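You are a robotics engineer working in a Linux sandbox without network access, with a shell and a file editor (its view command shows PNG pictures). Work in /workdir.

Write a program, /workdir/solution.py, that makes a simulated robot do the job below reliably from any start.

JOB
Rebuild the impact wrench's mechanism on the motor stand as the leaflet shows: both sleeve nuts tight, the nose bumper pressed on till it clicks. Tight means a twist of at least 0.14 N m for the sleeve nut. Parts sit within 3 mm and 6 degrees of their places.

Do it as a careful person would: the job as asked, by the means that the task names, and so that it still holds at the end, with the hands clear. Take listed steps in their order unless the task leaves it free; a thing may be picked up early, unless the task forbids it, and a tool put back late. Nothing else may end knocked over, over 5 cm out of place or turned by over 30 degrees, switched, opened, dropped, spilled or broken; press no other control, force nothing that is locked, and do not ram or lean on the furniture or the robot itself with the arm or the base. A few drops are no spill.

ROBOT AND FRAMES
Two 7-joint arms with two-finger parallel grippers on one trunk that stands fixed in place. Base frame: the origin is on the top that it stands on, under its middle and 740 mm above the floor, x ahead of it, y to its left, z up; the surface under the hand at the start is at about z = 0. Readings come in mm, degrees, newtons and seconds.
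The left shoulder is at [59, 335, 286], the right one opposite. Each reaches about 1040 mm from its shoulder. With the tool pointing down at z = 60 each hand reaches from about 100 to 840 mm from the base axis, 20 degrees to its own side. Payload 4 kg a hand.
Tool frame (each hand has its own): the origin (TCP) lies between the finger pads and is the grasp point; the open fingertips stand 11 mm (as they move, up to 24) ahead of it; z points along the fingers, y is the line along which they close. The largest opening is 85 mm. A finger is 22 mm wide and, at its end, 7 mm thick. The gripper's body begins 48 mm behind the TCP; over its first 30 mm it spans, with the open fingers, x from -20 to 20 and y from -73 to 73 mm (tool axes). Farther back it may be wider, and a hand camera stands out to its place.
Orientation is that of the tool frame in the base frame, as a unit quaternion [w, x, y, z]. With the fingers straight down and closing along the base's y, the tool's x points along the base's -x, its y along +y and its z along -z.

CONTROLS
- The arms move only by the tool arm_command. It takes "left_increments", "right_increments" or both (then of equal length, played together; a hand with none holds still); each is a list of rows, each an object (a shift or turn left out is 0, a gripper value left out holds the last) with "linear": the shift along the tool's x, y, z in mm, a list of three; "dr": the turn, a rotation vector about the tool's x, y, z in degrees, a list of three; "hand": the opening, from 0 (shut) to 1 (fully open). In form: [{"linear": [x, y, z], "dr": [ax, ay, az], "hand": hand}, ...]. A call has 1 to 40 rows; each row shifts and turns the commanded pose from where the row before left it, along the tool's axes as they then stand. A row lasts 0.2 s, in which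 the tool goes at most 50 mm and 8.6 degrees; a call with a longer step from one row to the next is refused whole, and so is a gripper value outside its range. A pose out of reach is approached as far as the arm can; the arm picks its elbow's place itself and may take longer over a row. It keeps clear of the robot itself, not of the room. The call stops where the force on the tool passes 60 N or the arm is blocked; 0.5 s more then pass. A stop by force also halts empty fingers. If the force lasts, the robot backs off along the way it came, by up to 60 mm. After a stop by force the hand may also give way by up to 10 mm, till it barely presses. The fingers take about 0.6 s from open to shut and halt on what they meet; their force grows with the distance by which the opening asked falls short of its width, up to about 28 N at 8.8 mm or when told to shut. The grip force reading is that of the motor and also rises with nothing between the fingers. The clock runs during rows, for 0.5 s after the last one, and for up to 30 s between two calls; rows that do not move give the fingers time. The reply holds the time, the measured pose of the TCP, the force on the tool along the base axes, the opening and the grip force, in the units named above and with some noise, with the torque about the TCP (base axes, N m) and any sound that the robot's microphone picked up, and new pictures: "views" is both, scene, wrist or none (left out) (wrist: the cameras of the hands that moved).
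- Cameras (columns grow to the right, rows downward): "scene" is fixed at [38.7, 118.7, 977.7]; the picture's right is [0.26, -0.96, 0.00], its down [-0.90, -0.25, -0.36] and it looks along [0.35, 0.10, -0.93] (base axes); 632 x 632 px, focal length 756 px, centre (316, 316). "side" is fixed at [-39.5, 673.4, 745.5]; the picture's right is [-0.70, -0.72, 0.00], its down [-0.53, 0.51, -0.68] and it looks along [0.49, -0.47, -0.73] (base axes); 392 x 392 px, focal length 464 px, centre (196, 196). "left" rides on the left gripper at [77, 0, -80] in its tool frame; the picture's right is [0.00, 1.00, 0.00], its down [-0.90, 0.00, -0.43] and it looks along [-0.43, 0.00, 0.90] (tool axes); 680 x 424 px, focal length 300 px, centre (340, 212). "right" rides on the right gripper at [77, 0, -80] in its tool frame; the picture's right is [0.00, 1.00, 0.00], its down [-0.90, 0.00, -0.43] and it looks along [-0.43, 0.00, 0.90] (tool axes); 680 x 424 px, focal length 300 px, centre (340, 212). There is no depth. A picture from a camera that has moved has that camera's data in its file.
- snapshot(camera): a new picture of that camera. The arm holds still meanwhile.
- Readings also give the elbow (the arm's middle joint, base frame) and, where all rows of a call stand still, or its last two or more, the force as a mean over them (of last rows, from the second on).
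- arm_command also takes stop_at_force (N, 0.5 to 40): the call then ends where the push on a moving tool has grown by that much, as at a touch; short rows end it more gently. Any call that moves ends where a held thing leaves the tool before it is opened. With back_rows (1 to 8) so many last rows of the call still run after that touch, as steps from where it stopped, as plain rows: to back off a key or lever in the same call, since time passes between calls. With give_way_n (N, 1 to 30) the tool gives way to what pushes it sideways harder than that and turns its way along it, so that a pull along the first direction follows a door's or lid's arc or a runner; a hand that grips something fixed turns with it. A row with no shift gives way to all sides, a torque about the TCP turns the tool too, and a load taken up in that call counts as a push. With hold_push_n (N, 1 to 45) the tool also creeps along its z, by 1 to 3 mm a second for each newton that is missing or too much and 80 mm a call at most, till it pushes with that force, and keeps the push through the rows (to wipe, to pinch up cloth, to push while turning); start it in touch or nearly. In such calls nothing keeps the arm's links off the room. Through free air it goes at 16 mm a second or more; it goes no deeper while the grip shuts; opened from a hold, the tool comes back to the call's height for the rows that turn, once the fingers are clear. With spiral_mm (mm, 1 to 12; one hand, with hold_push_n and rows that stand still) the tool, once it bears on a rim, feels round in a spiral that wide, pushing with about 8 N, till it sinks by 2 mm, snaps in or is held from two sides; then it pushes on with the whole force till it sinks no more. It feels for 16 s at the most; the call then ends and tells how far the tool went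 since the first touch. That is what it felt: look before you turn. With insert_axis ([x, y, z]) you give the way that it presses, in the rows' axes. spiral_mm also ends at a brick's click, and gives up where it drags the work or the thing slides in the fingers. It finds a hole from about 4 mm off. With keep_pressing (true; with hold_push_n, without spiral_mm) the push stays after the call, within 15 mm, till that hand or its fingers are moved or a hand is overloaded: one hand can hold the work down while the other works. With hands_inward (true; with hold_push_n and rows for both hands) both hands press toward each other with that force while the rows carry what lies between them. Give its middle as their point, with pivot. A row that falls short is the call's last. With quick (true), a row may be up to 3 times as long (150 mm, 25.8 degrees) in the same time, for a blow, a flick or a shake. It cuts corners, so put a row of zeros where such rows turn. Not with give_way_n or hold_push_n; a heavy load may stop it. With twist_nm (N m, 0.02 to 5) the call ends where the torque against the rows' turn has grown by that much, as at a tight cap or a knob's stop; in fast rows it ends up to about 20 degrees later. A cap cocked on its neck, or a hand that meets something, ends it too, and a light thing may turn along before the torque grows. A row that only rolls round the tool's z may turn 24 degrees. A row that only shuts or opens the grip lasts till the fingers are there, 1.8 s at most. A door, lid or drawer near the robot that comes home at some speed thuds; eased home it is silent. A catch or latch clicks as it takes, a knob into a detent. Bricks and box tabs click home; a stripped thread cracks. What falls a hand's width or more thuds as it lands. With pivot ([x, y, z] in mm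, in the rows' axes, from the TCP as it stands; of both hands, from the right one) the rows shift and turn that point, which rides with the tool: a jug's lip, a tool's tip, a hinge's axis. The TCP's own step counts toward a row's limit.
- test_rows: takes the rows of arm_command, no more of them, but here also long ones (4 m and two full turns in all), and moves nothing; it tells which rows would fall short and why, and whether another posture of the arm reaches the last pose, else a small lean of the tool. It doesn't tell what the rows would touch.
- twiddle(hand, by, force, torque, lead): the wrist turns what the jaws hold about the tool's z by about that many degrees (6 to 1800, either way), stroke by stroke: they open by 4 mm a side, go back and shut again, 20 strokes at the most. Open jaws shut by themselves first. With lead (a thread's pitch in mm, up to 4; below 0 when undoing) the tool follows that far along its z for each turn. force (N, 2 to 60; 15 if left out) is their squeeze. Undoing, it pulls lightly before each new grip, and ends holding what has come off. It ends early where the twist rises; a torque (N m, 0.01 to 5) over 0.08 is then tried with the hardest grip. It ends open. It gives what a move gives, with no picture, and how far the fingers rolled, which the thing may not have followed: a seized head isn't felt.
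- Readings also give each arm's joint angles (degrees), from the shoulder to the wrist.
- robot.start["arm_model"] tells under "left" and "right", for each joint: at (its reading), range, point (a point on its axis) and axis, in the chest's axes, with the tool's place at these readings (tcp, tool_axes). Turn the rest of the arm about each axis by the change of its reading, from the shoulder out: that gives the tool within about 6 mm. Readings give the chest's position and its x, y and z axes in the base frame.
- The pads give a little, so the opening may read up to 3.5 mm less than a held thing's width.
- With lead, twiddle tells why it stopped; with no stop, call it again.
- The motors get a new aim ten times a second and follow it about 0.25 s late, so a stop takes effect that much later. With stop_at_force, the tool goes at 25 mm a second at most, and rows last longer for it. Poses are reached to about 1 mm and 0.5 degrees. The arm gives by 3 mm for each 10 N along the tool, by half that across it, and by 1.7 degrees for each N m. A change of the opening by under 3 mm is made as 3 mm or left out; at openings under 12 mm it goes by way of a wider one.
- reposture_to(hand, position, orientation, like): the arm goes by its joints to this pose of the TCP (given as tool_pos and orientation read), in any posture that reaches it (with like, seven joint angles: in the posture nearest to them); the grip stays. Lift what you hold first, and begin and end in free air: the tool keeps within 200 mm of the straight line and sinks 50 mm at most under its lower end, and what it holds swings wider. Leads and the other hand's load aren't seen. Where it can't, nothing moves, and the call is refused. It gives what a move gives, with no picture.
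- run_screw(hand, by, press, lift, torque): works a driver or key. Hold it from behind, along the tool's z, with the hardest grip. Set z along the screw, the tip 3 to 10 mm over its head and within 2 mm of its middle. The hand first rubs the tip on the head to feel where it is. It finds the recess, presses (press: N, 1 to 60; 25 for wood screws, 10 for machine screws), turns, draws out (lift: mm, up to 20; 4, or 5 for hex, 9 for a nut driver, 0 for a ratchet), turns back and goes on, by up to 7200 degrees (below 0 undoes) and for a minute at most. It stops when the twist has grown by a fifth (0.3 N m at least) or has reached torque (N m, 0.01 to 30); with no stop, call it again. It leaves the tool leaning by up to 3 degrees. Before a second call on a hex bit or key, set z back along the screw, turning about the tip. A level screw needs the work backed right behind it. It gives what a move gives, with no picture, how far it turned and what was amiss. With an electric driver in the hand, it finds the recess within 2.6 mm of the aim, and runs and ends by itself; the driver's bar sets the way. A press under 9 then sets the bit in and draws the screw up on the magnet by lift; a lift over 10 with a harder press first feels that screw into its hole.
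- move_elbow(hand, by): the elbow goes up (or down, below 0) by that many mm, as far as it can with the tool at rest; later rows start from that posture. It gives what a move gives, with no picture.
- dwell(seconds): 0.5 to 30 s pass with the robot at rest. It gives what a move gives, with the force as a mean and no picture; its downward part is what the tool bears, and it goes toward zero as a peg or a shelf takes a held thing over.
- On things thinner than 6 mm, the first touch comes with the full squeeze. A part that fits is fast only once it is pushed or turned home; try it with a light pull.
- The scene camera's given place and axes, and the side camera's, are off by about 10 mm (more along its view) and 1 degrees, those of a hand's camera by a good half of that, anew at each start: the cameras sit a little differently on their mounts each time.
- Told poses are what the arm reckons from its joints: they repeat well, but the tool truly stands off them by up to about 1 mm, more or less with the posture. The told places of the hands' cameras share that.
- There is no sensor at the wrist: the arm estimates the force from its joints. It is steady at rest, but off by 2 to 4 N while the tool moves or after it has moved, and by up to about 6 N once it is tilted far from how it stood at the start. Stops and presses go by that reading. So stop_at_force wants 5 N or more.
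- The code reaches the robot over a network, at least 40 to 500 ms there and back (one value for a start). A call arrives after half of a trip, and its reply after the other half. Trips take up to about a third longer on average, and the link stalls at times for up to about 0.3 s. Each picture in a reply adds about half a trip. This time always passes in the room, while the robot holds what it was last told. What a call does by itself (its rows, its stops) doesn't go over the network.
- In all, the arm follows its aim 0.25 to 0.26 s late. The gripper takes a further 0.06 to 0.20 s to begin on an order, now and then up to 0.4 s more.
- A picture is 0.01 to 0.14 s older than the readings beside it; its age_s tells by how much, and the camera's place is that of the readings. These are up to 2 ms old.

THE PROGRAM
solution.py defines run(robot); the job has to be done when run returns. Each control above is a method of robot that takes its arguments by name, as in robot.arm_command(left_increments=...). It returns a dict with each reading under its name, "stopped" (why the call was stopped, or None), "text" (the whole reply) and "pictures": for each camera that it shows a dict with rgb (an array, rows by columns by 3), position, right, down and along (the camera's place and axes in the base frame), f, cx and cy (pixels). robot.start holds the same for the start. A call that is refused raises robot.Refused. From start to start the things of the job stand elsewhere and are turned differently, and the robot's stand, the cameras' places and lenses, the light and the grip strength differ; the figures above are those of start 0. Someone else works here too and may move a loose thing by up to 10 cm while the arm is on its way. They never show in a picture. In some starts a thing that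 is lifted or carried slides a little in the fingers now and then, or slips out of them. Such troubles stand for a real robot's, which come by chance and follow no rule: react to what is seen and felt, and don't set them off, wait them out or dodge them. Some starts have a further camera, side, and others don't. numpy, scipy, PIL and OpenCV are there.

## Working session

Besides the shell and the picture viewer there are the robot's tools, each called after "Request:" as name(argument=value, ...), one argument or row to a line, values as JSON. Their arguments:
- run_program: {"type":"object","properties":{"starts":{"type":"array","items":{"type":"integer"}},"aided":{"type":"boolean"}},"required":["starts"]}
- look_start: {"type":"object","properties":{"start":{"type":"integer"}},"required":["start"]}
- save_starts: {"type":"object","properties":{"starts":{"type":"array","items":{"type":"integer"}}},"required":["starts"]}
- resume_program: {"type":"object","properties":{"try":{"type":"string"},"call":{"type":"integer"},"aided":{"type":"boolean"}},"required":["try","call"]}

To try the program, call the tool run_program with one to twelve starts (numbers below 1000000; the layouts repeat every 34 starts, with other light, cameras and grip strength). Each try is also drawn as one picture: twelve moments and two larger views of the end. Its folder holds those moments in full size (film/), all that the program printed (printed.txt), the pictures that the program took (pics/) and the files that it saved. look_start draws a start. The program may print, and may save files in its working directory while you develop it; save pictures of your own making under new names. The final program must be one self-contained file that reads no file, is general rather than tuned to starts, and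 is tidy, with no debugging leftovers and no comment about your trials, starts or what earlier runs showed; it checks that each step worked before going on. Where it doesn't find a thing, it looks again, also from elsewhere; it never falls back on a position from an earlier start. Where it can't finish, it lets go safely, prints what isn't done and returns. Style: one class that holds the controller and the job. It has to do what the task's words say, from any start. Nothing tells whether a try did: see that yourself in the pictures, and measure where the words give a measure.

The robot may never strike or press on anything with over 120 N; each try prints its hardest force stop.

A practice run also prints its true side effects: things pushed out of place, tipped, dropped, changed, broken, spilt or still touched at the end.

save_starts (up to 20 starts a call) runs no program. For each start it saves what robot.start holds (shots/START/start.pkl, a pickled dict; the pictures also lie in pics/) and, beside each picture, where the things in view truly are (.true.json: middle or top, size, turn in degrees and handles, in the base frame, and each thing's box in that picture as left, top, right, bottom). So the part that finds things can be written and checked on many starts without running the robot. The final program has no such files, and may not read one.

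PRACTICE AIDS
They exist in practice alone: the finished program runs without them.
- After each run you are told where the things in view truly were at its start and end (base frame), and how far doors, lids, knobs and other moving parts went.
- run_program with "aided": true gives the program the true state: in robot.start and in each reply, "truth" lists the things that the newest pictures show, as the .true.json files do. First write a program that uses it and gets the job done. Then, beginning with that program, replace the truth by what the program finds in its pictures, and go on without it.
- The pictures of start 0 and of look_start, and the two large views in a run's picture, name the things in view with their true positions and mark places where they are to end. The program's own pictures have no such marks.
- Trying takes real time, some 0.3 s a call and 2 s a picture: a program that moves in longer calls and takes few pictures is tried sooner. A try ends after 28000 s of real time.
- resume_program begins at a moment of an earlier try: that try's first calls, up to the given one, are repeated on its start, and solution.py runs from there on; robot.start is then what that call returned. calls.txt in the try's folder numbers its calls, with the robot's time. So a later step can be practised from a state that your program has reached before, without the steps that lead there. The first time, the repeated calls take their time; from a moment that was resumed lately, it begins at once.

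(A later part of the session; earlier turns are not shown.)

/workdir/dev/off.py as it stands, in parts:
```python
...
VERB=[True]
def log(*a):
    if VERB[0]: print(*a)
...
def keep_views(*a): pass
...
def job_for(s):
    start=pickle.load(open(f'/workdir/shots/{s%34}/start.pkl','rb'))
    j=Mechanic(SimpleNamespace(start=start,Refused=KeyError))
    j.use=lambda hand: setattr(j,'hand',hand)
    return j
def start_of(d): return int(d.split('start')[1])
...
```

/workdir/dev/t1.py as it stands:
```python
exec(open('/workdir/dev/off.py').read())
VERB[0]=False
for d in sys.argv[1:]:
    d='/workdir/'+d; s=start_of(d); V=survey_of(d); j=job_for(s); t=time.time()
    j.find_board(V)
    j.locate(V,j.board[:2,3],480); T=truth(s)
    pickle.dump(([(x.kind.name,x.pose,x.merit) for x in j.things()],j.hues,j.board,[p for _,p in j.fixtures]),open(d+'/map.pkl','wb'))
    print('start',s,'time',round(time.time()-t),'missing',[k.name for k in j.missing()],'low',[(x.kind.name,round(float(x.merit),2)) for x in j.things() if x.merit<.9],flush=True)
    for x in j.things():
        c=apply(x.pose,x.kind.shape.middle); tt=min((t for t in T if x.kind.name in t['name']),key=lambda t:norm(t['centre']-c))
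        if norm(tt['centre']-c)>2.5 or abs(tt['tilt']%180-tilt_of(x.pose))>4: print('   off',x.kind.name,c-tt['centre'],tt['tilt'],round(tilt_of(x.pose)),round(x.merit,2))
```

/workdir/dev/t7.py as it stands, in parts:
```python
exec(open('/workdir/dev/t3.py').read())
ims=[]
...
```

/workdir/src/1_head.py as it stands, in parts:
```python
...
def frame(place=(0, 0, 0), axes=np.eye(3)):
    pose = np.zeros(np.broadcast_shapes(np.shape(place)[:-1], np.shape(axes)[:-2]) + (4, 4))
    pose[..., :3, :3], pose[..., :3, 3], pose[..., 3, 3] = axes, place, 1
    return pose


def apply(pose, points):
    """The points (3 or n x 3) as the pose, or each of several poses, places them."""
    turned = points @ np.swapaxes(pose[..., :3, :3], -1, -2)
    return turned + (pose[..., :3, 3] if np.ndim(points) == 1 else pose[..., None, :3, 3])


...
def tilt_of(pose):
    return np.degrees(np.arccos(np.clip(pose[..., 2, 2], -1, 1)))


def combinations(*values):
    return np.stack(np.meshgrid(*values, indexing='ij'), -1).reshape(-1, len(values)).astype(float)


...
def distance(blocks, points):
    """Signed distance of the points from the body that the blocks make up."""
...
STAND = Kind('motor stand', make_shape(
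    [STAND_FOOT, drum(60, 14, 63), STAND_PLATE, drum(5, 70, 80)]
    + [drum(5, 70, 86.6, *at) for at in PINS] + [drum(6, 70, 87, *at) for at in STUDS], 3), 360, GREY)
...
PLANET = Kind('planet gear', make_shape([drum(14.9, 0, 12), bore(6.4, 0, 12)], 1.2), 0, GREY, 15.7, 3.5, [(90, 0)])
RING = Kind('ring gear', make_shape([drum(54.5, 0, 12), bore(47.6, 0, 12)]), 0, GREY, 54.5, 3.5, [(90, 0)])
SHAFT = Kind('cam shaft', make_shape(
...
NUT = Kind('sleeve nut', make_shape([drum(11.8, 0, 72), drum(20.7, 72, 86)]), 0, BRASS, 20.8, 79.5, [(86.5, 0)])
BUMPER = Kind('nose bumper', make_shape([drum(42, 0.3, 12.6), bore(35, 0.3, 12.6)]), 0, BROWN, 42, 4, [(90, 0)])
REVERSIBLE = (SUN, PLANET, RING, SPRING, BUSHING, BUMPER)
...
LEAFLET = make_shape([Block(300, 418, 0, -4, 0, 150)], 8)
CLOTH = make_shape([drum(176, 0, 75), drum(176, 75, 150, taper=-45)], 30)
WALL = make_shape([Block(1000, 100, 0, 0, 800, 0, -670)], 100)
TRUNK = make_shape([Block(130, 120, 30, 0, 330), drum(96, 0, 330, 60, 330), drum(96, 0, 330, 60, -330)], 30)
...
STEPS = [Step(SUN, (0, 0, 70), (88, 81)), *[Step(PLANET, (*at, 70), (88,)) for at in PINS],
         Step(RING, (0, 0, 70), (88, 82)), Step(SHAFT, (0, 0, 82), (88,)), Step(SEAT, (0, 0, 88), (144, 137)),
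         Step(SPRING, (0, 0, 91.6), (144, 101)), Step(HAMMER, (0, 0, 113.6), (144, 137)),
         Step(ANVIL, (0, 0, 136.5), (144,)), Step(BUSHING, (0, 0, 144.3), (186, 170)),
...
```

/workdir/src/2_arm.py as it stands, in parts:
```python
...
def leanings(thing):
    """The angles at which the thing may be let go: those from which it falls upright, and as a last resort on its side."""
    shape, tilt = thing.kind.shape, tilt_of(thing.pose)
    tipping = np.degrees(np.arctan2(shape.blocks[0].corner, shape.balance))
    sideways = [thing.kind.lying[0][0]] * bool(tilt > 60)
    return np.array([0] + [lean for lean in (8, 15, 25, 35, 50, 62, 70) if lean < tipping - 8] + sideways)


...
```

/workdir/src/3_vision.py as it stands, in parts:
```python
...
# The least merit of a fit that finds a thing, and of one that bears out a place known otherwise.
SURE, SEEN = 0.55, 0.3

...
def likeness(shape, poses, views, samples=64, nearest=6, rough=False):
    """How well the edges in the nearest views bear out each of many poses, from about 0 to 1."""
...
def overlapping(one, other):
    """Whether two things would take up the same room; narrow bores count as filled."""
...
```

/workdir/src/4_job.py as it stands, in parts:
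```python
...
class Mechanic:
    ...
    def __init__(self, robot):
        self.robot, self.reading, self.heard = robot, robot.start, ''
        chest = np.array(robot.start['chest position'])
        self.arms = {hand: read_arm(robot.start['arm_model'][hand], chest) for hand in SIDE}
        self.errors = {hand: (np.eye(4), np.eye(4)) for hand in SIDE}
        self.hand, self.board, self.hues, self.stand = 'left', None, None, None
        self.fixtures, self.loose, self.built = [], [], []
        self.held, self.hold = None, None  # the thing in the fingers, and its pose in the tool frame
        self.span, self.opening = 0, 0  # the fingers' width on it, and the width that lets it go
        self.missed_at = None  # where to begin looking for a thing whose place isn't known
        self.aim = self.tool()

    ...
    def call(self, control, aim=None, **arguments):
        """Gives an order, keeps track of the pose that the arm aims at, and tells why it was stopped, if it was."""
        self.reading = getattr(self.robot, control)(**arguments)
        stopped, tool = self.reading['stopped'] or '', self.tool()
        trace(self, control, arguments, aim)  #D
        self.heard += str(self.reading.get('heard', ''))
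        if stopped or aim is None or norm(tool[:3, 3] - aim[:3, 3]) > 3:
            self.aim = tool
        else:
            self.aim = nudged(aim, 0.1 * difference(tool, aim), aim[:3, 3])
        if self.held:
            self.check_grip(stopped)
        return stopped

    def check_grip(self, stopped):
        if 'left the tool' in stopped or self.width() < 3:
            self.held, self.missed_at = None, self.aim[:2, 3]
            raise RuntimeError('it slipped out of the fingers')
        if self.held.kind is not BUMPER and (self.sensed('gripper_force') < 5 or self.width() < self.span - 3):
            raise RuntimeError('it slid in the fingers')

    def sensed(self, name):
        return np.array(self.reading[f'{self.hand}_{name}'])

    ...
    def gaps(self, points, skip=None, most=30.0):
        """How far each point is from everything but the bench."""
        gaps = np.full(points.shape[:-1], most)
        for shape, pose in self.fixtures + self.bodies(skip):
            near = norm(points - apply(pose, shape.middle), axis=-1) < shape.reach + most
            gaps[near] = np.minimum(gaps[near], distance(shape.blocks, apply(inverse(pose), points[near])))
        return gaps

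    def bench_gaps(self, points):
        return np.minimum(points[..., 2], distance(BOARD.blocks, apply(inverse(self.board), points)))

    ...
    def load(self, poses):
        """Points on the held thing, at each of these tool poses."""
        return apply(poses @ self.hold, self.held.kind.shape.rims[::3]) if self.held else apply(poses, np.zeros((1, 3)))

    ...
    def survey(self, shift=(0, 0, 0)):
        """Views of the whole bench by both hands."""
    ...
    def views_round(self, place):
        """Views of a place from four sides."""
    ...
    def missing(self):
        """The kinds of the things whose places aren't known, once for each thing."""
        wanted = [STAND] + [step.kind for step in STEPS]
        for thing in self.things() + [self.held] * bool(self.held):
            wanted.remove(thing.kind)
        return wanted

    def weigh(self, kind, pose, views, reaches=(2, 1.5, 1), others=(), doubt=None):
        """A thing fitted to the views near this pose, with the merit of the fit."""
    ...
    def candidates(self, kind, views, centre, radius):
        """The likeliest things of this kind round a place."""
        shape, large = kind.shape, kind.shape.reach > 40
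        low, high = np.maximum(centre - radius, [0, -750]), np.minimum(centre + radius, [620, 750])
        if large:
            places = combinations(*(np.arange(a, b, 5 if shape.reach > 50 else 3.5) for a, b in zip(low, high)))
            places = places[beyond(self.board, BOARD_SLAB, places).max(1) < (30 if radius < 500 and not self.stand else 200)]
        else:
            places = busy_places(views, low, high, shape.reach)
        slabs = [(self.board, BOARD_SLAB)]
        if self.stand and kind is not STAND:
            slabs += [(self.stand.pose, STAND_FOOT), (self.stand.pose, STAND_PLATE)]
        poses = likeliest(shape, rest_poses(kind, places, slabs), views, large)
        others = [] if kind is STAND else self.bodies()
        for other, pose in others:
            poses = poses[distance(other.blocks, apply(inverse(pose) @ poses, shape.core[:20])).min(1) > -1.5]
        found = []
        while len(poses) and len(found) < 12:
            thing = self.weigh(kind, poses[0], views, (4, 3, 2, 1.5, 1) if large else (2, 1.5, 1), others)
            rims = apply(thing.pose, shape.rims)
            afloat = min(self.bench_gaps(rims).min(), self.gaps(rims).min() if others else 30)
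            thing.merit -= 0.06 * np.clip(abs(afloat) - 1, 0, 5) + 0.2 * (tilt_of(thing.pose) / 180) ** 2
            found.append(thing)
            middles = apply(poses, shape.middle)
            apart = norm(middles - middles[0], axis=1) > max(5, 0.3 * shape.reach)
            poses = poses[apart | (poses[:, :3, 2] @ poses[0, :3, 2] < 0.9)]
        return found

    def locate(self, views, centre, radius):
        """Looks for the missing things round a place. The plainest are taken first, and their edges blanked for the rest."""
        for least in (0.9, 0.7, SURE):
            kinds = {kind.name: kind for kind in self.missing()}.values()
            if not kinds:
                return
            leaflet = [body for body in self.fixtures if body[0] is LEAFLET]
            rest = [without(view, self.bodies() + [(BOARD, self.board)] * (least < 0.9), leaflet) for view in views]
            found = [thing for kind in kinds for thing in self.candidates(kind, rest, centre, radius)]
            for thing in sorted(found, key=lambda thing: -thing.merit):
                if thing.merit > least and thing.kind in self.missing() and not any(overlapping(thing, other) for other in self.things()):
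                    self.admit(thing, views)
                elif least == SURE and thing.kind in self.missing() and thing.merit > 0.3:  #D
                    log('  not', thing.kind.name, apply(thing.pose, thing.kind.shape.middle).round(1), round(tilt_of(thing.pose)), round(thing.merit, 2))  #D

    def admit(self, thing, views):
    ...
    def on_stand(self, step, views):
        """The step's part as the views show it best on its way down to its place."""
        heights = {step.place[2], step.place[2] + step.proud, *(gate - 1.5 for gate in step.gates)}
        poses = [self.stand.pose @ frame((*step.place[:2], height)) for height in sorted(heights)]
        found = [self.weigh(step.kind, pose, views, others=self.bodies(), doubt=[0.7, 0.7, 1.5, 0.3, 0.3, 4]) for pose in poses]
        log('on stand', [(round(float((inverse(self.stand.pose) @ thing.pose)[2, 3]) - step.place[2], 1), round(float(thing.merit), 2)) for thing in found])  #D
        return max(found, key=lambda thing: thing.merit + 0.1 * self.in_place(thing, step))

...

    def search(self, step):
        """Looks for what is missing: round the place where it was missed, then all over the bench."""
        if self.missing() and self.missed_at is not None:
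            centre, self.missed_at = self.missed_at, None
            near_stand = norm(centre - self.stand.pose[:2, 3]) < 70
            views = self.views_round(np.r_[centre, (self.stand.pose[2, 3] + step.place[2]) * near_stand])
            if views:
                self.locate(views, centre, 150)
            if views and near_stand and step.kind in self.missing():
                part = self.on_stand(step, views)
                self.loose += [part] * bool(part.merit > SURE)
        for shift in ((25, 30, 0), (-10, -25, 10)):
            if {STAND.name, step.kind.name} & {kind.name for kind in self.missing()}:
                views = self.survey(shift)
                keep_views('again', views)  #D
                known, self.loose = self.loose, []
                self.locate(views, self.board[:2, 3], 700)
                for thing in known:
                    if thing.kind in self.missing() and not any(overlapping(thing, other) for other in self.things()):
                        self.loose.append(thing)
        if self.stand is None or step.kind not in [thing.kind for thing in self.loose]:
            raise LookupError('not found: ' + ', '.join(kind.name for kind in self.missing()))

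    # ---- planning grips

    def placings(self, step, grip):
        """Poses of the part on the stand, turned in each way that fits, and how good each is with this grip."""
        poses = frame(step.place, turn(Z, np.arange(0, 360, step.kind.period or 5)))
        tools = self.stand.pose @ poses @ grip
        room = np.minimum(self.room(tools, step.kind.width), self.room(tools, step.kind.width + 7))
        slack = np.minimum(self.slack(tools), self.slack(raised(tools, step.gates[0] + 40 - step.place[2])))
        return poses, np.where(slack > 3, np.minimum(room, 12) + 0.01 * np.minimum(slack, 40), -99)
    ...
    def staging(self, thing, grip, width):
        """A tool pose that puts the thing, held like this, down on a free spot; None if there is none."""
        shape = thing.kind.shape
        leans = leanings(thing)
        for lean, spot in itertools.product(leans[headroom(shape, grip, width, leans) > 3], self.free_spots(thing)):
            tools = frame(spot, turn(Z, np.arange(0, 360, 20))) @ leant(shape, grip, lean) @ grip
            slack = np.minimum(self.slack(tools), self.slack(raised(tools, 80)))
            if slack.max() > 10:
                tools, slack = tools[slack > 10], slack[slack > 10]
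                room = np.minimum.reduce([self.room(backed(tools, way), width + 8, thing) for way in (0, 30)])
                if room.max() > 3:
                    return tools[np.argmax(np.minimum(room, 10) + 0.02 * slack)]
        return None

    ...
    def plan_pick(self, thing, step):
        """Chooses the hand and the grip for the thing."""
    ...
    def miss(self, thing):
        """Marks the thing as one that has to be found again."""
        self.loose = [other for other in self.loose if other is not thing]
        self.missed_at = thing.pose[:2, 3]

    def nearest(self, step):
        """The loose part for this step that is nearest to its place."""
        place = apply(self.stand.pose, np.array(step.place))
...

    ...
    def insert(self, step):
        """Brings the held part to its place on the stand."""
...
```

View /workdir/pics/m.png

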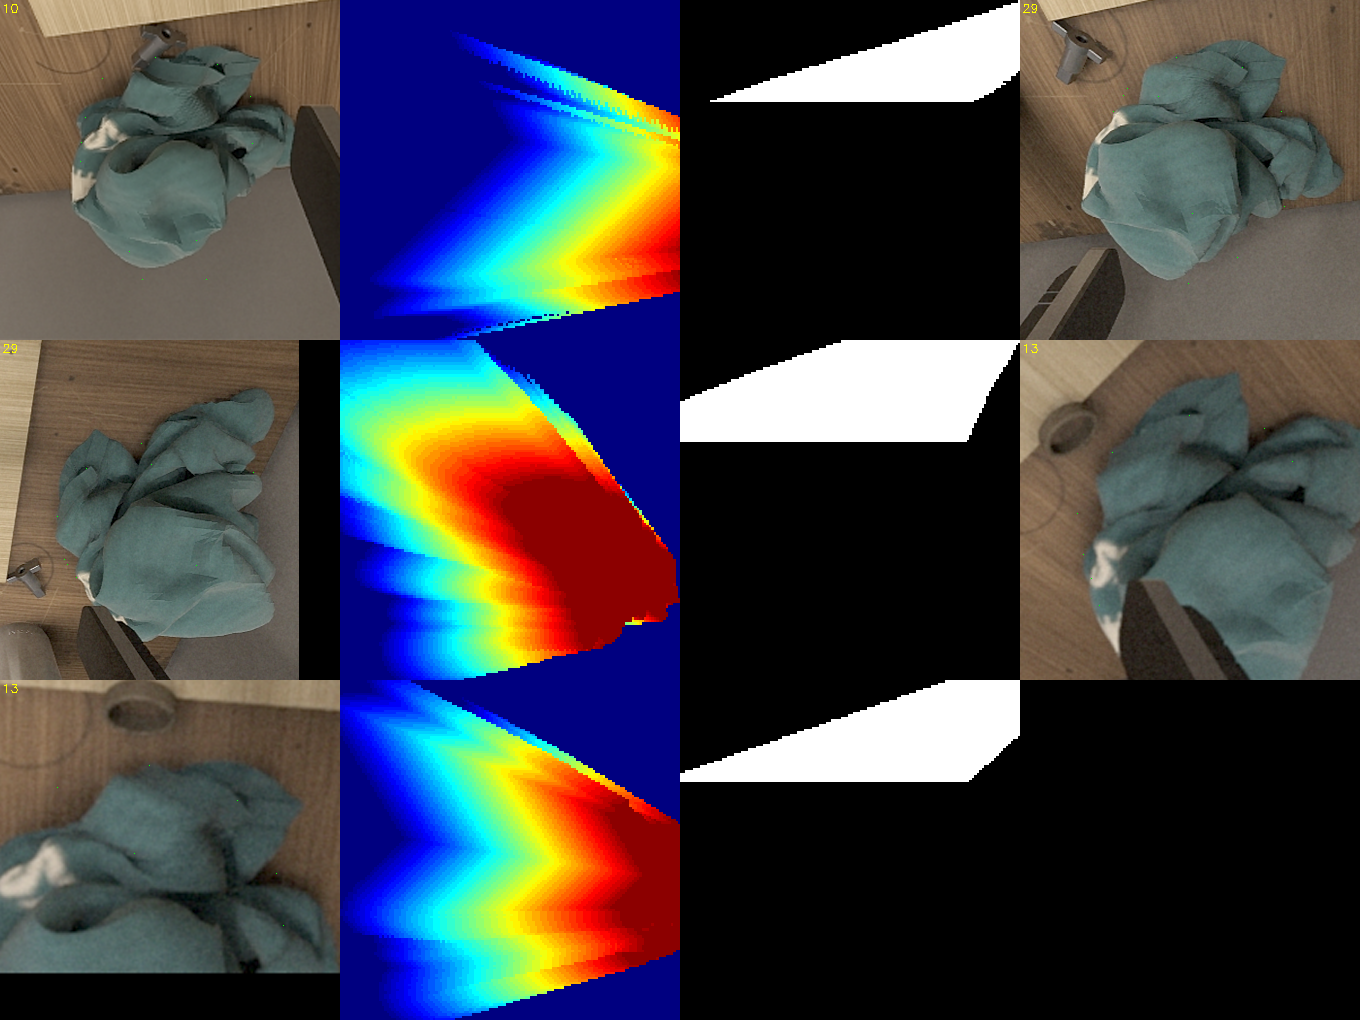

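```bash
cd /workdir && python3 - <<'E'
p='/workdir/src/1_head.py'
s=open(p).read()
s=s.replace("GREY, 54.5, 3.5, [(90, 0)])","GREY, 54.5, 3.5)").replace("BROWN, 42, 4, [(90, 0)])","BROWN, 42, 4)")
open(p,'w').write(s)
p='/workdir/src/2_arm.py'
s=open(p).read()
s=s.replace("    sideways = [thing.kind.lying[0][0]] * bool(tilt > 60)\n","    sideways = [tilt for tilt, _ in thing.kind.lying[:1] if tilt_of(thing.pose) > 60]\n").replace("    shape, tilt = thing.kind.shape, tilt_of(thing.pose)\n    tipping","    shape = thing.kind.shape\n    tipping")
open(p,'w').write(s)
p='/workdir/src/3_vision.py'
s=open(p).read()
s=s.replace("SURE, SEEN = 0.55, 0.3","SURE, SEEN = 0.5, 0.3")
open(p,'w').write(s)
p='/workdir/src/4_job.py'
s=open(p).read()
s=s.replace("np.maximum(centre - radius, [0, -750])","np.maximum(centre - radius, [50, -750])")
s=s.replace('''            thing = self.weigh(kind, poses[0], views, (4, 3, 2, 1.5, 1) if large else (2, 1.5, 1), others)
            rims = apply(thing.pose, shape.rims)
            afloat = min(self.bench_gaps(rims).min(), self.gaps(rims).min() if others else 30)
''','''            close = frame(combinations(np.arange(-3, 3.1), np.arange(-3, 3.1), [0])) @ poses[0]
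            pose = close[likeness(shape, close, views).argmax()]
            thing = self.weigh(kind, pose, views, (4, 3, 2, 1.5, 1) if large else (2, 1.5, 1), others)
            rims = apply(thing.pose, shape.rims)
            afloat = min([self.bench_gaps(rims).min()] + [distance(other.blocks, apply(inverse(at), rims)).min() for other, at in others])
''')
s=s.replace('''                elif least == SURE and thing.kind in self.missing() and thing.merit > 0.3:  #D
                    log('  not', thing.kind.name, apply(thing.pose, thing.kind.shape.middle).round(1), round(tilt_of(thing.pose)), round(thing.merit, 2))  #D
''','''                elif least == SURE and thing.kind in self.missing():
                    log('  not', thing.kind.name, apply(thing.pose, thing.kind.shape.middle).round(1), round(tilt_of(thing.pose)), round(thing.merit, 2)) if thing.merit > 0.2 else 0  #D
                    self.leads.append((thing.kind, thing.pose[:2, 3]))
''')
s=s.replace('''        self.missed_at = None  # where to begin looking for a thing whose place isn't known
''','''        self.leads = []  # where to look for the things whose places aren't known: kind and place, the likeliest first
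''')
s=s.replace('''            self.held, self.missed_at = None, self.aim[:2, 3]
            raise RuntimeError('it slipped out of the fingers')''','''            self.part_with()
            raise RuntimeError('it slipped out of the fingers')''')
s=s.replace('''    def sensed(self, name):''','''    def part_with(self):
        """Notes that the held thing is no longer held, and where that was."""
        self.leads.insert(0, (self.held.kind, self.aim[:2, 3]))
        self.held = None

    def sensed(self, name):''')
s=s.replace("        self.missed_at = thing.pose[:2, 3]\n","        self.leads.insert(0, (thing.kind, thing.pose[:2, 3]))\n")
s=s.replace('''        if self.held:
            self.held, self.missed_at = None, self.aim[:2, 3]
''','''        if self.held:
            self.part_with()
''')
s=s.replace("        self.held, self.missed_at = None, self.aim[:2, 3]\n        if tilt_of","        self.part_with()\n        if tilt_of")
a=s.index("    def search(");b=s.index("    # ---- planning grips")
s=s[:a]+'''    def search_leads(self, step):
        """Looks from close by round the likeliest places of a missing part."""
        places = [place for kind, place in self.leads if kind is step.kind]
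        self.leads = [lead for lead in self.leads if lead[0] is not step.kind]
        for _ in range(3):
            if places and step.kind in self.missing():
                centre = places[0]
                places = [place for place in places if norm(place - centre) > 80]
                near_stand = norm(centre - self.stand.pose[:2, 3]) < 70
                views = self.views_round(np.r_[centre, (self.stand.pose[2, 3] + step.place[2]) * near_stand])
                if views and near_stand:
                    part = self.on_stand(step, views)
                    self.loose += [part] * bool(part.merit > SURE)
                if views:
                    self.locate(views, centre, 150, [step.kind])

    def search(self, step):
        """Looks for the step's part if its place isn't known: where it is likeliest, then all over the bench."""
        for shift in (None, (25, 30, 0), (-10, -25, 10)):
            if shift and (self.stand is None or step.kind in self.missing()):
                views = self.survey(shift)
                keep_views('again', views)  #D
                known, self.loose, self.leads = self.loose, [], []
                self.locate(views, self.board[:2, 3], 700)
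                for thing in known:
                    if thing.kind in self.missing() and not any(overlapping(thing, other) for other in self.things()):
                        self.loose.append(thing)
            if self.stand:
                self.search_leads(step)
        if self.stand is None or step.kind not in [thing.kind for thing in self.loose]:
            raise LookupError('not found: ' + ', '.join(kind.name for kind in self.missing()))

'''+s[b:]
s=s.replace('''    def locate(self, views, centre, radius):''','''    def locate(self, views, centre, radius, only=None):''').replace("kinds = {kind.name: kind for kind in self.missing()}.values()","kinds = {kind.name: kind for kind in self.missing() if only is None or kind in only}.values()")
s=s.replace("self.locate(views, centre, 150, [step.kind])","self.locate(views, centre, 150, step.kind)").replace("if only is None or kind in only}","if only is None or kind is only}")
open(p,'w').write(s)
E
grep -n missed_at src/*.py; python3 build.py; cat > dev/t8.py <<'E'
# plans from saved maps
exec(open('/workdir/dev/t3.py').read())
VERB[0]=False
def load_map(d):
    things,hues,board,fx=pickle.load(open(d+'/map.pkl','rb')); j=job_for(start_of(d)); j.board=board; j.hues=hues
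    j.fixtures=list(zip((TRUNK,WALL,LEAFLET,CLOTH),fx))
    for x in map(mk,things):
        if x.kind is STAND: j.stand=x
        else: j.loose.append(x)
    return j
def report(j,x,step):
    try:
        p=j.plan_pick(x,step)
        if not p.square:
            g=j.staging(x,p.grip,p.width)
            print('   slant',x.kind.name,j.hand,x.pose[:2,3].round(),'tilt',round(tilt_of(x.pose)),'pitch',round(180-tilt_of(p.grip)),'pick',round(180-tilt_of(x.pose@p.grip)),'w',p.width,'lean',round(tilt_of(g@inverse(p.grip))),'put',round(180-tilt_of(g)),round(p.merit,1))
    except RuntimeError as e: print('   NO PLAN',x.kind.name,x.pose[:3,3],tilt_of(x.pose))
if sys.argv[1:2]!=['lib']:
  for d in sys.argv[1:]:
    d='/workdir/'+d; j=load_map(d); print(d[-8:]); t=time.time()
    for step in STEPS:
        x=j.nearest(step)
        if tilt_of(x.pose)>2 or '-a' in os.environ.get('A',''): report(j,x,step)
        j.miss(x); x.pose=j.stand.pose@frame(step.place); j.built.append(x)
E
(OMP_NUM_THREADS=1 timeout 570 python3 dev/t1.py runs/010_start{13,17,3} runs/009_start10  > /tmp/a.txt 2>&1 &) ; OMP_NUM_THREADS=1 timeout 570 python3 dev/t1.py runs/010_start{22,29,32,14} > /tmp/b.txt 2>&1; sleep 20; cat /tmp/a.txt /tmp/b.txt; python3 dev/t8.py runs/010_start{1,11,13,17,3,22,29,32,14} runs/009_start{0,10}
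```

```text
dev 1525 lines
start 13 time 77 missing [] low [('hammer case', 0.86), ('anvil', 0.8), ('nose bumper', 0.6)]
   off nose bumper [0.1  1.88 1.09] 30 35 0.6
start 17 time 82 missing [] low [('hammer case', 0.83), ('anvil', 0.81), ('planet gear', 0.8), ('nose bumper', 0.64)]
start 3 time 64 missing [] low [('anvil', 0.6)]
start 10 time 60 missing ['anvil'] low []
start 22 time 96 missing [] low [('cam shaft', 0.88), ('hammer case', 0.82), ('anvil', 0.82), ('nose bumper', 0.8), ('planet gear', 0.7), ('impact hammer', 0.69)]
   off planet gear [-253.24 -515.79  -10.29] 0 90 0.7
start 29 time 76 missing [] low [('nose bumper', 0.89), ('impact hammer', 0.85), ('sun gear', 0.84), ('cam shaft', 0.84), ('anvil', 0.59)]
   off bronze bushing [ 0.02  0.08 -0.67] 35 40 0.91
start 32 time 75 missing [] low [('sleeve nut', 0.84), ('anvil', 0.8), ('spring seat', 0.69)]
   off spring seat [ 1.08  0.36 -1.59] 35 31 0.69
start 14 time 55 missing [] low [('sun gear', 0.87), ('anvil', 0.71)]
0_start1
   slant nose bumper right [ 195. -296.] tilt 39 pitch 60 pick 31 w 42 lean 8 put 52 6.0
_start11
   slant planet gear left [315. 336.] tilt 90 pitch 60 pick 30 w 14.9 lean 35 put 25 4.1
_start13
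   slant nose bumper left [ 309. -396.] tilt 35 pitch 50 pick 25 w 42 lean 8 put 42 10.9
_start17
   slant planet gear left [204. 410.] tilt 90 pitch 50 pick 40 w 14.9 lean 35 put 15 4.2
   slant nose bumper right [ 344. -252.] tilt 24 pitch 30 pick 9 w 42 lean 0 put 30 12.3
0_start3
   slant anvil right [ 215. -141.] tilt 19 pitch 20 pick 5 w 18 lean 0 put 20 13.8
_start22
   NO PLAN planet gear [  50.57 -296.73    7.76] 90.48358358347672
   slant impact hammer left [523. 417.] tilt 15 pitch 10 pick 11 w 46 lean 0 put 10 15.2
   slant nose bumper right [212. 117.] tilt 18 pitch 0 pick 18 w 42 lean 0 put 0 14.9
_start29
   NO PLAN anvil [ 195.94 -313.85   11.92] 96.74875826396806
   slant bronze bushing right [ 170. -114.] tilt 40 pitch 50 pick 10 w 26 lean 8 put 42 11.3
_start32
   slant spring seat left [334. 327.] tilt 31 pitch 0 pick 31 w 19.8 lean 0 put 0 10.9
_start14
   slant anvil right [202.  -0.] tilt 96 pitch 90 pick 9 w 18 lean 94 put 4 5.6
9_start0
   slant bronze bushing right [207.  -3.] tilt 92 pitch 70 pick 22 w 26 lean 35 put 35 7.9
_start10Traceback (most recent call last):
  File "/workdir/dev/t8.py", line 22, in <module>
    x=j.nearest(step)
  File "<string>", line 1175, in nearest
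ValueError: min() iterable argument is empty
```

```bash
cd /workdir && cat src/1_head.py src/2_arm.py
```

```text
"""Rebuilds an impact wrench's mechanism on its motor stand, as the leaflet shows.

The hand cameras are calibrated on a survey of the bench, and every thing is found by laying a model of its edges
on their pictures. Lengths are in mm, angles in degrees, and a pose is a 4 x 4 matrix.
"""
import itertools
from collections import namedtuple
from functools import lru_cache
from types import SimpleNamespace

import cv2
import numpy as np
from numpy.linalg import inv as inverse, norm
from scipy.linalg import block_diag
from scipy.sparse import coo_matrix
from scipy.sparse.csgraph import connected_components
from scipy.spatial.transform import Rotation

# ---------------------------------------------------------------- geometry

X, Y, Z = np.eye(3)


def unit(vectors):
    return vectors / np.maximum(norm(vectors, axis=-1, keepdims=True), 1e-9)


def turn(axis, degrees):
    return Rotation.from_rotvec(np.radians(degrees)[..., None] * axis).as_matrix()


def frame(place=(0, 0, 0), axes=np.eye(3)):
    pose = np.zeros(np.broadcast_shapes(np.shape(place)[:-1], np.shape(axes)[:-2]) + (4, 4))
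    pose[..., :3, :3], pose[..., :3, 3], pose[..., 3, 3] = axes, place, 1
    return pose


def apply(pose, points):
    """The points (3 or n x 3) as the pose, or each of several poses, places them."""
    turned = points @ np.swapaxes(pose[..., :3, :3], -1, -2)
    return turned + (pose[..., :3, 3] if np.ndim(points) == 1 else pose[..., None, :3, 3])


def raised(pose, height):
    return frame(Z * height) @ pose


def backed(pose, way):
    return pose @ frame(-Z * way)


def nudged(pose, step, centre):
    """The pose shifted by step[:3] and turned about the centre by step[3:]; or one such pose for each step."""
    spin = Rotation.from_rotvec(step[..., 3:], degrees=True).as_matrix()
    return frame(centre + step[..., :3] + spin @ (pose[:3, 3] - centre), spin @ pose[:3, :3])


def difference(pose, other):
    """The shift and the turn that lead from the other pose to this one."""
    return np.r_[pose[:3, 3] - other[:3, 3], Rotation.from_matrix(pose[:3, :3] @ other[:3, :3].T).as_rotvec(degrees=True)]


def pointing_down(yaw, pitch=0.0):
    """Tool axes with the camera facing along `yaw` and the fingers swung that way by `pitch`."""
    return turn(Z, yaw) @ turn(Y, 180.0 - pitch)


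def tilt_of(pose):
    return np.degrees(np.arccos(np.clip(pose[..., 2, 2], -1, 1)))


def combinations(*values):
    return np.stack(np.meshgrid(*values, indexing='ij'), -1).reshape(-1, len(values)).astype(float)


# ---------------------------------------------------------------- shapes

Block = namedtuple('Block', 'length width corner low high x y taper solid', defaults=(0, 0, 0, True))


def drum(diameter, low, high, x=0, y=0, taper=0):
    return Block(diameter, diameter, diameter / 2, low, high, x, y, taper)


def bore(*measures):
    return drum(*measures)._replace(solid=False)


def distance(blocks, points):
    """Signed distance of the points from the body that the blocks make up."""
    x, y, z = np.moveaxis(points, -1, 0)
    result = np.full(x.shape, 1e3, points.dtype)
    for b in blocks:
        u, v = abs(x - b.x) - (b.length / 2 - b.corner), abs(y - b.y) - (b.width / 2 - b.corner)
        side = np.sqrt(np.maximum(u, 0) ** 2 + np.maximum(v, 0) ** 2) + np.minimum(np.maximum(u, v), 0) - b.corner
        if b.taper:
            side = side - b.taper * (z - b.low) / (b.high - b.low)
        own = np.maximum(side, np.maximum(b.low - z, z - b.high))
        result = np.minimum(result, own) if b.solid else np.maximum(result, -own)
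    return result


def corners(block, grow=0.0):
    size = np.array([block.length, block.width, block.high - block.low]) + 2 * grow
    return combinations(*[(-0.5, 0.5)] * 3) * size + [block.x, block.y, (block.low + block.high) / 2]


def outline(block, grow, pitch):
    """Evenly spread points round a block, with the outline's direction at each."""
    angles = np.radians(np.arange(0, 361, 3.0)) + 1e-3
    normals = np.c_[np.cos(angles), np.sin(angles)]
    inner = np.array([block.length, block.width]) / 2 - block.corner
    points = np.sign(normals) * inner + normals * (block.corner + grow)
    run = np.r_[0, np.cumsum(norm(np.diff(points, axis=0), axis=1))]
    count = max(8, int(run[-1] / pitch))
    at = (np.arange(count) + 0.5) * run[-1] / count
    here, ahead = (np.c_[np.interp(s, run, points[:, 0]), np.interp(s, run, points[:, 1])] for s in (at, at + 0.01))
    return zip(here + [block.x, block.y], unit(ahead - here))


def make_shape(blocks, pitch=2.0):
    """A body with samples of its edges. A sample with a radius stands for the outline of a round wall."""
    rows = []
    for b in blocks:
        for z, grow in ((b.low, 0), (b.high, b.taper)):
            rows += [(*point, z, *tangent, 0, 0) for point, tangent in outline(b, grow, pitch)]
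        for z in np.arange(b.low + pitch / 2, b.high, pitch):
            if b.corner == 0:
                rows += [(b.x + i * b.length, b.y + j * b.width, z, *Z, 0) for i in (-0.5, 0.5) for j in (-0.5, 0.5)]
            elif b.solid and b.length == 2 * b.corner and not b.taper:
                rows += [(b.x, b.y, z, *Z, side * b.corner) for side in (-1, 1)]
    rows = np.array(rows, np.float32)
    rows = rows[np.sort(np.unique(np.round(rows[:, [0, 1, 2, 6]], 1), axis=0, return_index=True)[1])]
    points, tangents, radii = rows[:, :3], rows[:, 3:6], rows[:, 6]
    across = np.where(tangents[:, 2:] == 0, Z, X)
    angles = np.radians(np.arange(7.5, 360, 15))[:, None, None]
    probes = points + 0.2 * (np.cos(angles) * across + np.sin(angles) * np.cross(across, tangents))
    filled = (distance(blocks, probes) < 0).sum(0)
    keep = (radii != 0) | ((filled % 24 > 0) & (abs(filled - 12) > 1))
    low, high = points.min(0), points.max(0)
    middle = np.round(low + high) / 2
    filling = np.random.default_rng(0).uniform(low, high, (3000, 3))
    depths = distance(blocks, filling)
    return SimpleNamespace(blocks=blocks, points=points[keep], tangents=tangents[keep], radii=radii[keep], pitch=pitch,
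                           middle=middle, reach=float(norm(points - middle, axis=1).max()), rims=points[radii == 0],
                           core=filling[depths < -0.9][:60], balance=filling[depths < 0, 2].mean(), aspects=None)


# period: the turn after which the thing looks the same (0 if round); hue: how much yellower than the board it is;
# width, tip: its width where the fingers take it from above, and their tips' height on it;
# lying: the tilts and rolls at which it rests when it has fallen over.
Kind = namedtuple('Kind', 'name shape period hue width tip lying', defaults=(0, 0, ()))
PINS = [(0, 14.5), (-12.56, -7.25), (12.56, -7.25)]
STUDS = [(-46, 0), (46, 0)]
GREY, BRASS, BLUE, BROWN = (-0.45, -0.1), (0.1, 1.5), (-1.5, -0.4), (-0.15, 0.1)
STAND_FOOT, STAND_PLATE = Block(144, 110, 10, 0, 14), Block(114, 66, 23.3, 63, 70)
STAND = Kind('motor stand', make_shape(
    [STAND_FOOT, drum(60, 14, 63), STAND_PLATE, drum(5, 70, 80)]
    + [drum(5, 70, 86.6, *at) for at in PINS] + [drum(6, 70, 87, *at) for at in STUDS], 3), 360, GREY)
PIN_HEADS = make_shape([drum(5, 70, 86.6, *at) for at in PINS], 1.5)
SUN = Kind('sun gear', make_shape([drum(11, 0, 12), bore(6.4, 0, 12)], 1), 0, BRASS, 11.6, 4, [(90, 0)])
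PLANET = Kind('planet gear', make_shape([drum(14.9, 0, 12), bore(6.4, 0, 12)], 1.2), 0, GREY, 15.7, 3.5, [(90, 0)])
RING = Kind('ring gear', make_shape([drum(54.5, 0, 12), bore(47.6, 0, 12)]), 0, GREY, 54.5, 3.5)
SHAFT = Kind('cam shaft', make_shape(
    [drum(42, 0, 6), drum(13.8, 6, 54.4), drum(6.6, 54.4, 61.5)] + [bore(7.6, 0, 6, *at) for at in PINS]),
    120, GREY, 13.6, 34, [(107, 0)])
SEAT = Kind('spring seat', make_shape([drum(37, 0, 3.6), drum(19.8, 3.6, 13), bore(15, 0, 13)]),
            0, BRASS, 20, 5.5, [(132, 0), (180, 0)])
SPRING = Kind('hammer spring', make_shape([drum(31.1, 0.7, 21.3), bore(23.4, 0.7, 21.3)]), 0, BLUE, 31.3, 9, [(90, 0)])
HAMMER = Kind('impact hammer', make_shape(
    [drum(46, 0, 22), bore(15.6, 0, 22)] + [Block(8.4, 13.6, 0, 22, 29, x) for x in (-18.2, 18.2)]),
    180, GREY, 46, 8, [(90, 0), (90, 60), (90, 120), (180, 0)])
ANVIL = Kind('anvil', make_shape(
    [drum(22, 0, 7.8), Block(9.4, 46, 0, 0, 7.8), drum(18, 7.8, 33), Block(12.4, 12.4, 0, 33, 49), bore(7.6, 0, 8)]),
    180, GREY, 18, 17, [(94, 0)])
BUSHING = Kind('bronze bushing', make_shape([drum(26, 0, 11), bore(19.8, 0, 11)]), 0, BRASS, 26, 3.5, [(90, 0)])
CASE = Kind('hammer case', make_shape(
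    [drum(61, 0, 80), Block(112, 19, 9.5, 0, 5), drum(61, 80, 84, taper=-6.8), drum(33.2, 84, 96), bore(57, 0, 78),
     bore(19, 78, 96)] + [bore(9, 0, 5, *at) for at in STUDS], 3), 180, GREY, 33, 86, [(90, 66), (90, 90), (90, 114)])
NUT = Kind('sleeve nut', make_shape([drum(11.8, 0, 72), drum(20.7, 72, 86)]), 0, BRASS, 20.8, 79.5, [(86.5, 0)])
BUMPER = Kind('nose bumper', make_shape([drum(42, 0.3, 12.6), bore(35, 0.3, 12.6)]), 0, BROWN, 42, 4)
REVERSIBLE = (SUN, PLANET, RING, SPRING, BUSHING, BUMPER)
BOARD_TOP = 12.0
BOARD_SLAB = Block(280, 720, 0, 0, BOARD_TOP)
BOARD = make_shape([BOARD_SLAB], 12)
LEAFLET = make_shape([Block(300, 418, 0, -4, 0, 150)], 8)
CLOTH = make_shape([drum(176, 0, 75), drum(176, 75, 150, taper=-45)], 30)
WALL = make_shape([Block(1000, 100, 0, 0, 800, 0, -670)], 100)
TRUNK = make_shape([Block(130, 120, 30, 0, 330), drum(96, 0, 330, 60, 330), drum(96, 0, 330, 60, -330)], 30)

# The leaflet's steps. place: where the part ends on the stand; gates: the heights at which it goes over something;
# proud: how far above its place it stays till it is screwed or pressed down.
Step = namedtuple('Step', 'kind place gates proud', defaults=(0,))
STEPS = [Step(SUN, (0, 0, 70), (88, 81)), *[Step(PLANET, (*at, 70), (88,)) for at in PINS],
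         Step(RING, (0, 0, 70), (88, 82)), Step(SHAFT, (0, 0, 82), (88,)), Step(SEAT, (0, 0, 88), (144, 137)),
         Step(SPRING, (0, 0, 91.6), (144, 101)), Step(HAMMER, (0, 0, 113.6), (144, 137)),
         Step(ANVIL, (0, 0, 136.5), (144,)), Step(BUSHING, (0, 0, 144.3), (186, 170)),
         Step(CASE, (0, 0, 70), (186, 143, 108, 91)), *[Step(NUT, (*at, 76), (88,), 6) for at in STUDS],
         Step(BUMPER, (0, 0, 154), (186, 166), 2)]
NUT_LEAD, NUT_TWIST = 1.0, 0.25

# ---------------------------------------------------------------- arm and gripper

SIDE = {'left': 1, 'right': -1}
OPEN, STANDOFF = 85.0, 60.0
CAMERA = frame([77, 0, -80], turn(Y, -25.48) @ turn(Z, 90))
# Tool poses for the survey by the left hand, mirrored for the right one: x, y, z, yaw, pitch.
SURVEY = [(470, 300, 270, 25, -5), (450, 180, 260, 10, -8), (430, 40, 250, -20, -15), (330, -20, 250, 80, -25),
          (250, 60, 240, 150, -20), (250, 110, 240, 200, -12), (300, 240, 250, 175, 0), (300, 310, 250, 140, 5),
          (340, 335, 250, 100, 15), (400, 335, 250, 60, 2), (380, 130, 250, 100, -20), (330, 290, 240, 85, -12)]


def fingertip(width):
    """How far the fingertips stand ahead of the TCP at this opening."""
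    return np.sqrt(57.15 ** 2 - (width / 2 - 5.3) ** 2) - 32.4


@lru_cache(None)
def gripper(width):
    """The hand at this opening (whole mm) in the tool frame: its shape, and points on its surface."""
    half, tip = width / 2, float(fingertip(width))
    fingers = [Block(length, thick, 0, tip - high, tip - low, 0, side * (half + inner + thick / 2))
               for length, inner, thick, low, high in ((22, 0, 7, 0, 37.5), (18, 7, 6.5, 7, 37), (38, 0, 31, 37, 58))
               for side in (-1, 1)]
    body = [Block(40, min(148, width + 100), 0, -78, min(-48, tip - 58)), Block(40, 148, 0, -78, -52),
            drum(90, -330, -72), Block(36, 46, 0, -115, -72, -48), Block(55, 28, 0, -110, -70, 72),
            Block(60, 96, 0, -175, -130, 60)]
    points = []
    for block, pitch in zip(fingers + body, [3, 3, 4, 4, 8, 8] + [14] * 6):
        rim = np.array([point for point, _ in outline(block, 0, pitch)])
        rim = rim if block.corner else np.r_[rim, corners(block)[::2, :2]]
        levels = np.linspace(block.low, block.high, 2 + int((block.high - block.low) / (4 * pitch)))
        points += [np.c_[rim, np.full(len(rim), z)] for z in levels]
    return make_shape(fingers, 20), np.vstack(points).astype(np.float32)


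def reserve(points):
    """The room kept round points of the hand: the farther back from the fingertips, the more."""
    return np.clip(0.08 * (10 - points[:, 2]), 0, 12)


def grip_poses(rows, width):
    """Tool poses in a thing's frame. A row gives the yaw and pitch, how far the fingers stand aside from a point on
    the thing's axis, that point's height, and how far the fingertips reach past it."""
    yaw, pitch, aside, height, inset = rows.T
    return frame(height[:, None] * Z, pointing_down(yaw, pitch)) @ frame(-np.c_[aside, 0 * aside, fingertip(width) - inset])


def centred(hold):
    """A round thing's pose in the tool frame, once the fingers have closed on it."""
    axis = hold[:3, 2]
    axes = Rotation.align_vectors([axis * [1, 0, 1]], [axis])[0].as_matrix() @ hold[:3, :3]
    return frame(hold[:3, 3] * [1, 0, 1], axes)


def leanings(thing):
    """The angles at which the thing may be let go: those from which it falls upright, and as a last resort on its side."""
    shape = thing.kind.shape
    tipping = np.degrees(np.arctan2(shape.blocks[0].corner, shape.balance))
    sideways = [tilt for tilt, _ in thing.kind.lying[:1] if tilt_of(thing.pose) > 60]
    return np.array([0] + [lean for lean in (8, 15, 25, 35, 50, 62, 70) if lean < tipping - 8] + sideways)


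def leant(shape, grip, lean):
    """The thing's pose on the floor, leaning so as to spare the hand some of its tilt."""
    return resting(shape, turn(unit(np.cross(grip[:3, 2], -Z)), lean), np.zeros((1, 2)), 0)[0]


def headroom(shape, grip, width, leans):
    """The hand's clearance over the floor as it puts the thing down at each lean."""
    points = gripper(round(width + 8))[1]
    heights = apply(np.array([leant(shape, grip, lean) @ grip for lean in leans]), points)[..., 2]
    return (2 * heights - reserve(points)).min(1)


def slanting_grips(thing):
    """For each round stretch of the thing: its width, and grips on it that can put the thing down, with their merits."""
    shape, leans = thing.kind.shape, leanings(thing)
    for block in shape.blocks:
        length = block.high - block.low
        if block.solid and 10 < block.length == 2 * block.corner and not block.taper:
            heights = np.linspace(block.low, block.high, 5)[1:4] if length > 10 else [block.low + length / 2]
            rows = combinations([0], range(-140, 141, 10), [0, -6, 6], heights, [3, 6])
            grips = grip_poses(rows, block.length)
            clear = np.array([headroom(shape, grip, block.length, leans) > 4 for grip in grips])
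            lean = leans[clear.argmax(1)]
            merits = (0.05 * min(length, 30) - 0.04 * abs(rows[:, 3] - shape.balance) - 0.15 * abs(rows[:, 2])
                      - 0.1 * lean - 0.03 * abs(abs(rows[:, 1]) - lean))
            yaws = frame(axes=turn(Z, np.arange(0, 360, 15)))
            grips = (yaws[:, None] @ grips[clear.any(1)]).reshape(-1, 4, 4)
            merits, tools = np.tile(merits[clear.any(1)], len(yaws)), thing.pose @ grips
            keep = (tilt_of(tools) > 105) & (abs(tools[:, 2, 1]) < 0.6)
            if keep.any():
                yield block.length, grips[keep], (merits + 0.03 * tilt_of(tools) - 3 * abs(tools[:, 2, 1]))[keep]


def read_arm(model, chest):
    """The arm's measures, from its model turned back to zero angles."""
    points = np.array(model['point'] + [model['tcp']], float) + chest
    axes = np.array(model['axis'] + model['tool_axes'], float)
    for joint in range(7):
        undo = turn(unit(axes[joint]), -model['at'][joint])
        points[joint + 1:] = (points[joint + 1:] - points[joint]) @ undo.T + points[joint]
        axes[joint + 1:] = axes[joint + 1:] @ undo.T
    upper, fore, hand = np.diff(points[1::2, 2])
    return SimpleNamespace(shoulder=np.r_[points[0, :2], points[1, 2]], upper=upper, fore=fore, hand=hand,
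                           signs=np.round(axes[:7].sum(1)), tool=axes[7:], range=np.array(model['range']))


def posture(arm, poses):
    """Joint angles with the elbow up for each tool pose, and the angle left to the nearest limit or singularity."""
    wrist = poses[:, :3, 3] - poses[:, :3, 2] * arm.hand - arm.shoulder
    span, upper, fore = norm(wrist, axis=1), arm.upper, arm.fore
    swing = np.arctan2(wrist[:, 1], wrist[:, 0])
    lean = np.arccos(wrist[:, 2] / span) - np.arccos(np.clip((upper ** 2 + span ** 2 - fore ** 2) / (2 * upper * span), -1, 1))
    bend = np.arccos(np.clip((span ** 2 - upper ** 2 - fore ** 2) / (2 * upper * fore), -1, 1))
    rest = Rotation.from_euler('ZY', np.c_[swing, lean + bend]).inv() * Rotation.from_matrix(poses[:, :3, :3] @ arm.tool)
    angles = np.degrees(np.c_[swing, lean, 0 * swing, bend, rest.as_euler('ZYZ')])
    joints = angles * arm.signs
    limits = np.c_[joints - arm.range[:, 0], arm.range[:, 1] - joints, 115 - abs(angles[:, 0]), angles[:, 1] + 30,
                   angles[:, 3] - 15, angles[:, 5] - 5]
    return joints, limits.min(1)


def sweep(start, goal, step, long_way=False):
    """Poses along the straight line to the goal; the tool rolls about its own axis the short or the long way."""
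    downright = [Rotation.align_vectors([pose[:3, 2]], [-Z])[0] for pose in (start, goal)]
    first, last = (lean.inv().as_matrix() @ pose[:3, :3] for lean, pose in zip(downright, (start, goal)))
    roll = Rotation.from_matrix(last @ first.T).as_rotvec(degrees=True)[2]
    roll -= 360 * np.sign(roll) * long_way
    leans = [lean.as_rotvec() for lean in downright]
    way = goal[:3, 3] - start[:3, 3]
    count = int(max(norm(way) / step, (abs(roll) + np.degrees(norm(leans[1] - leans[0]))) / 8)) + 1
    share = np.arange(1, count + 1) / count
    axes = Rotation.from_rotvec(leans[0] + share[:, None] * (leans[1] - leans[0])).as_matrix() @ turn(Z, share * roll)
    return frame(start[:3, 3] + share[:, None] * way, axes @ first)
```

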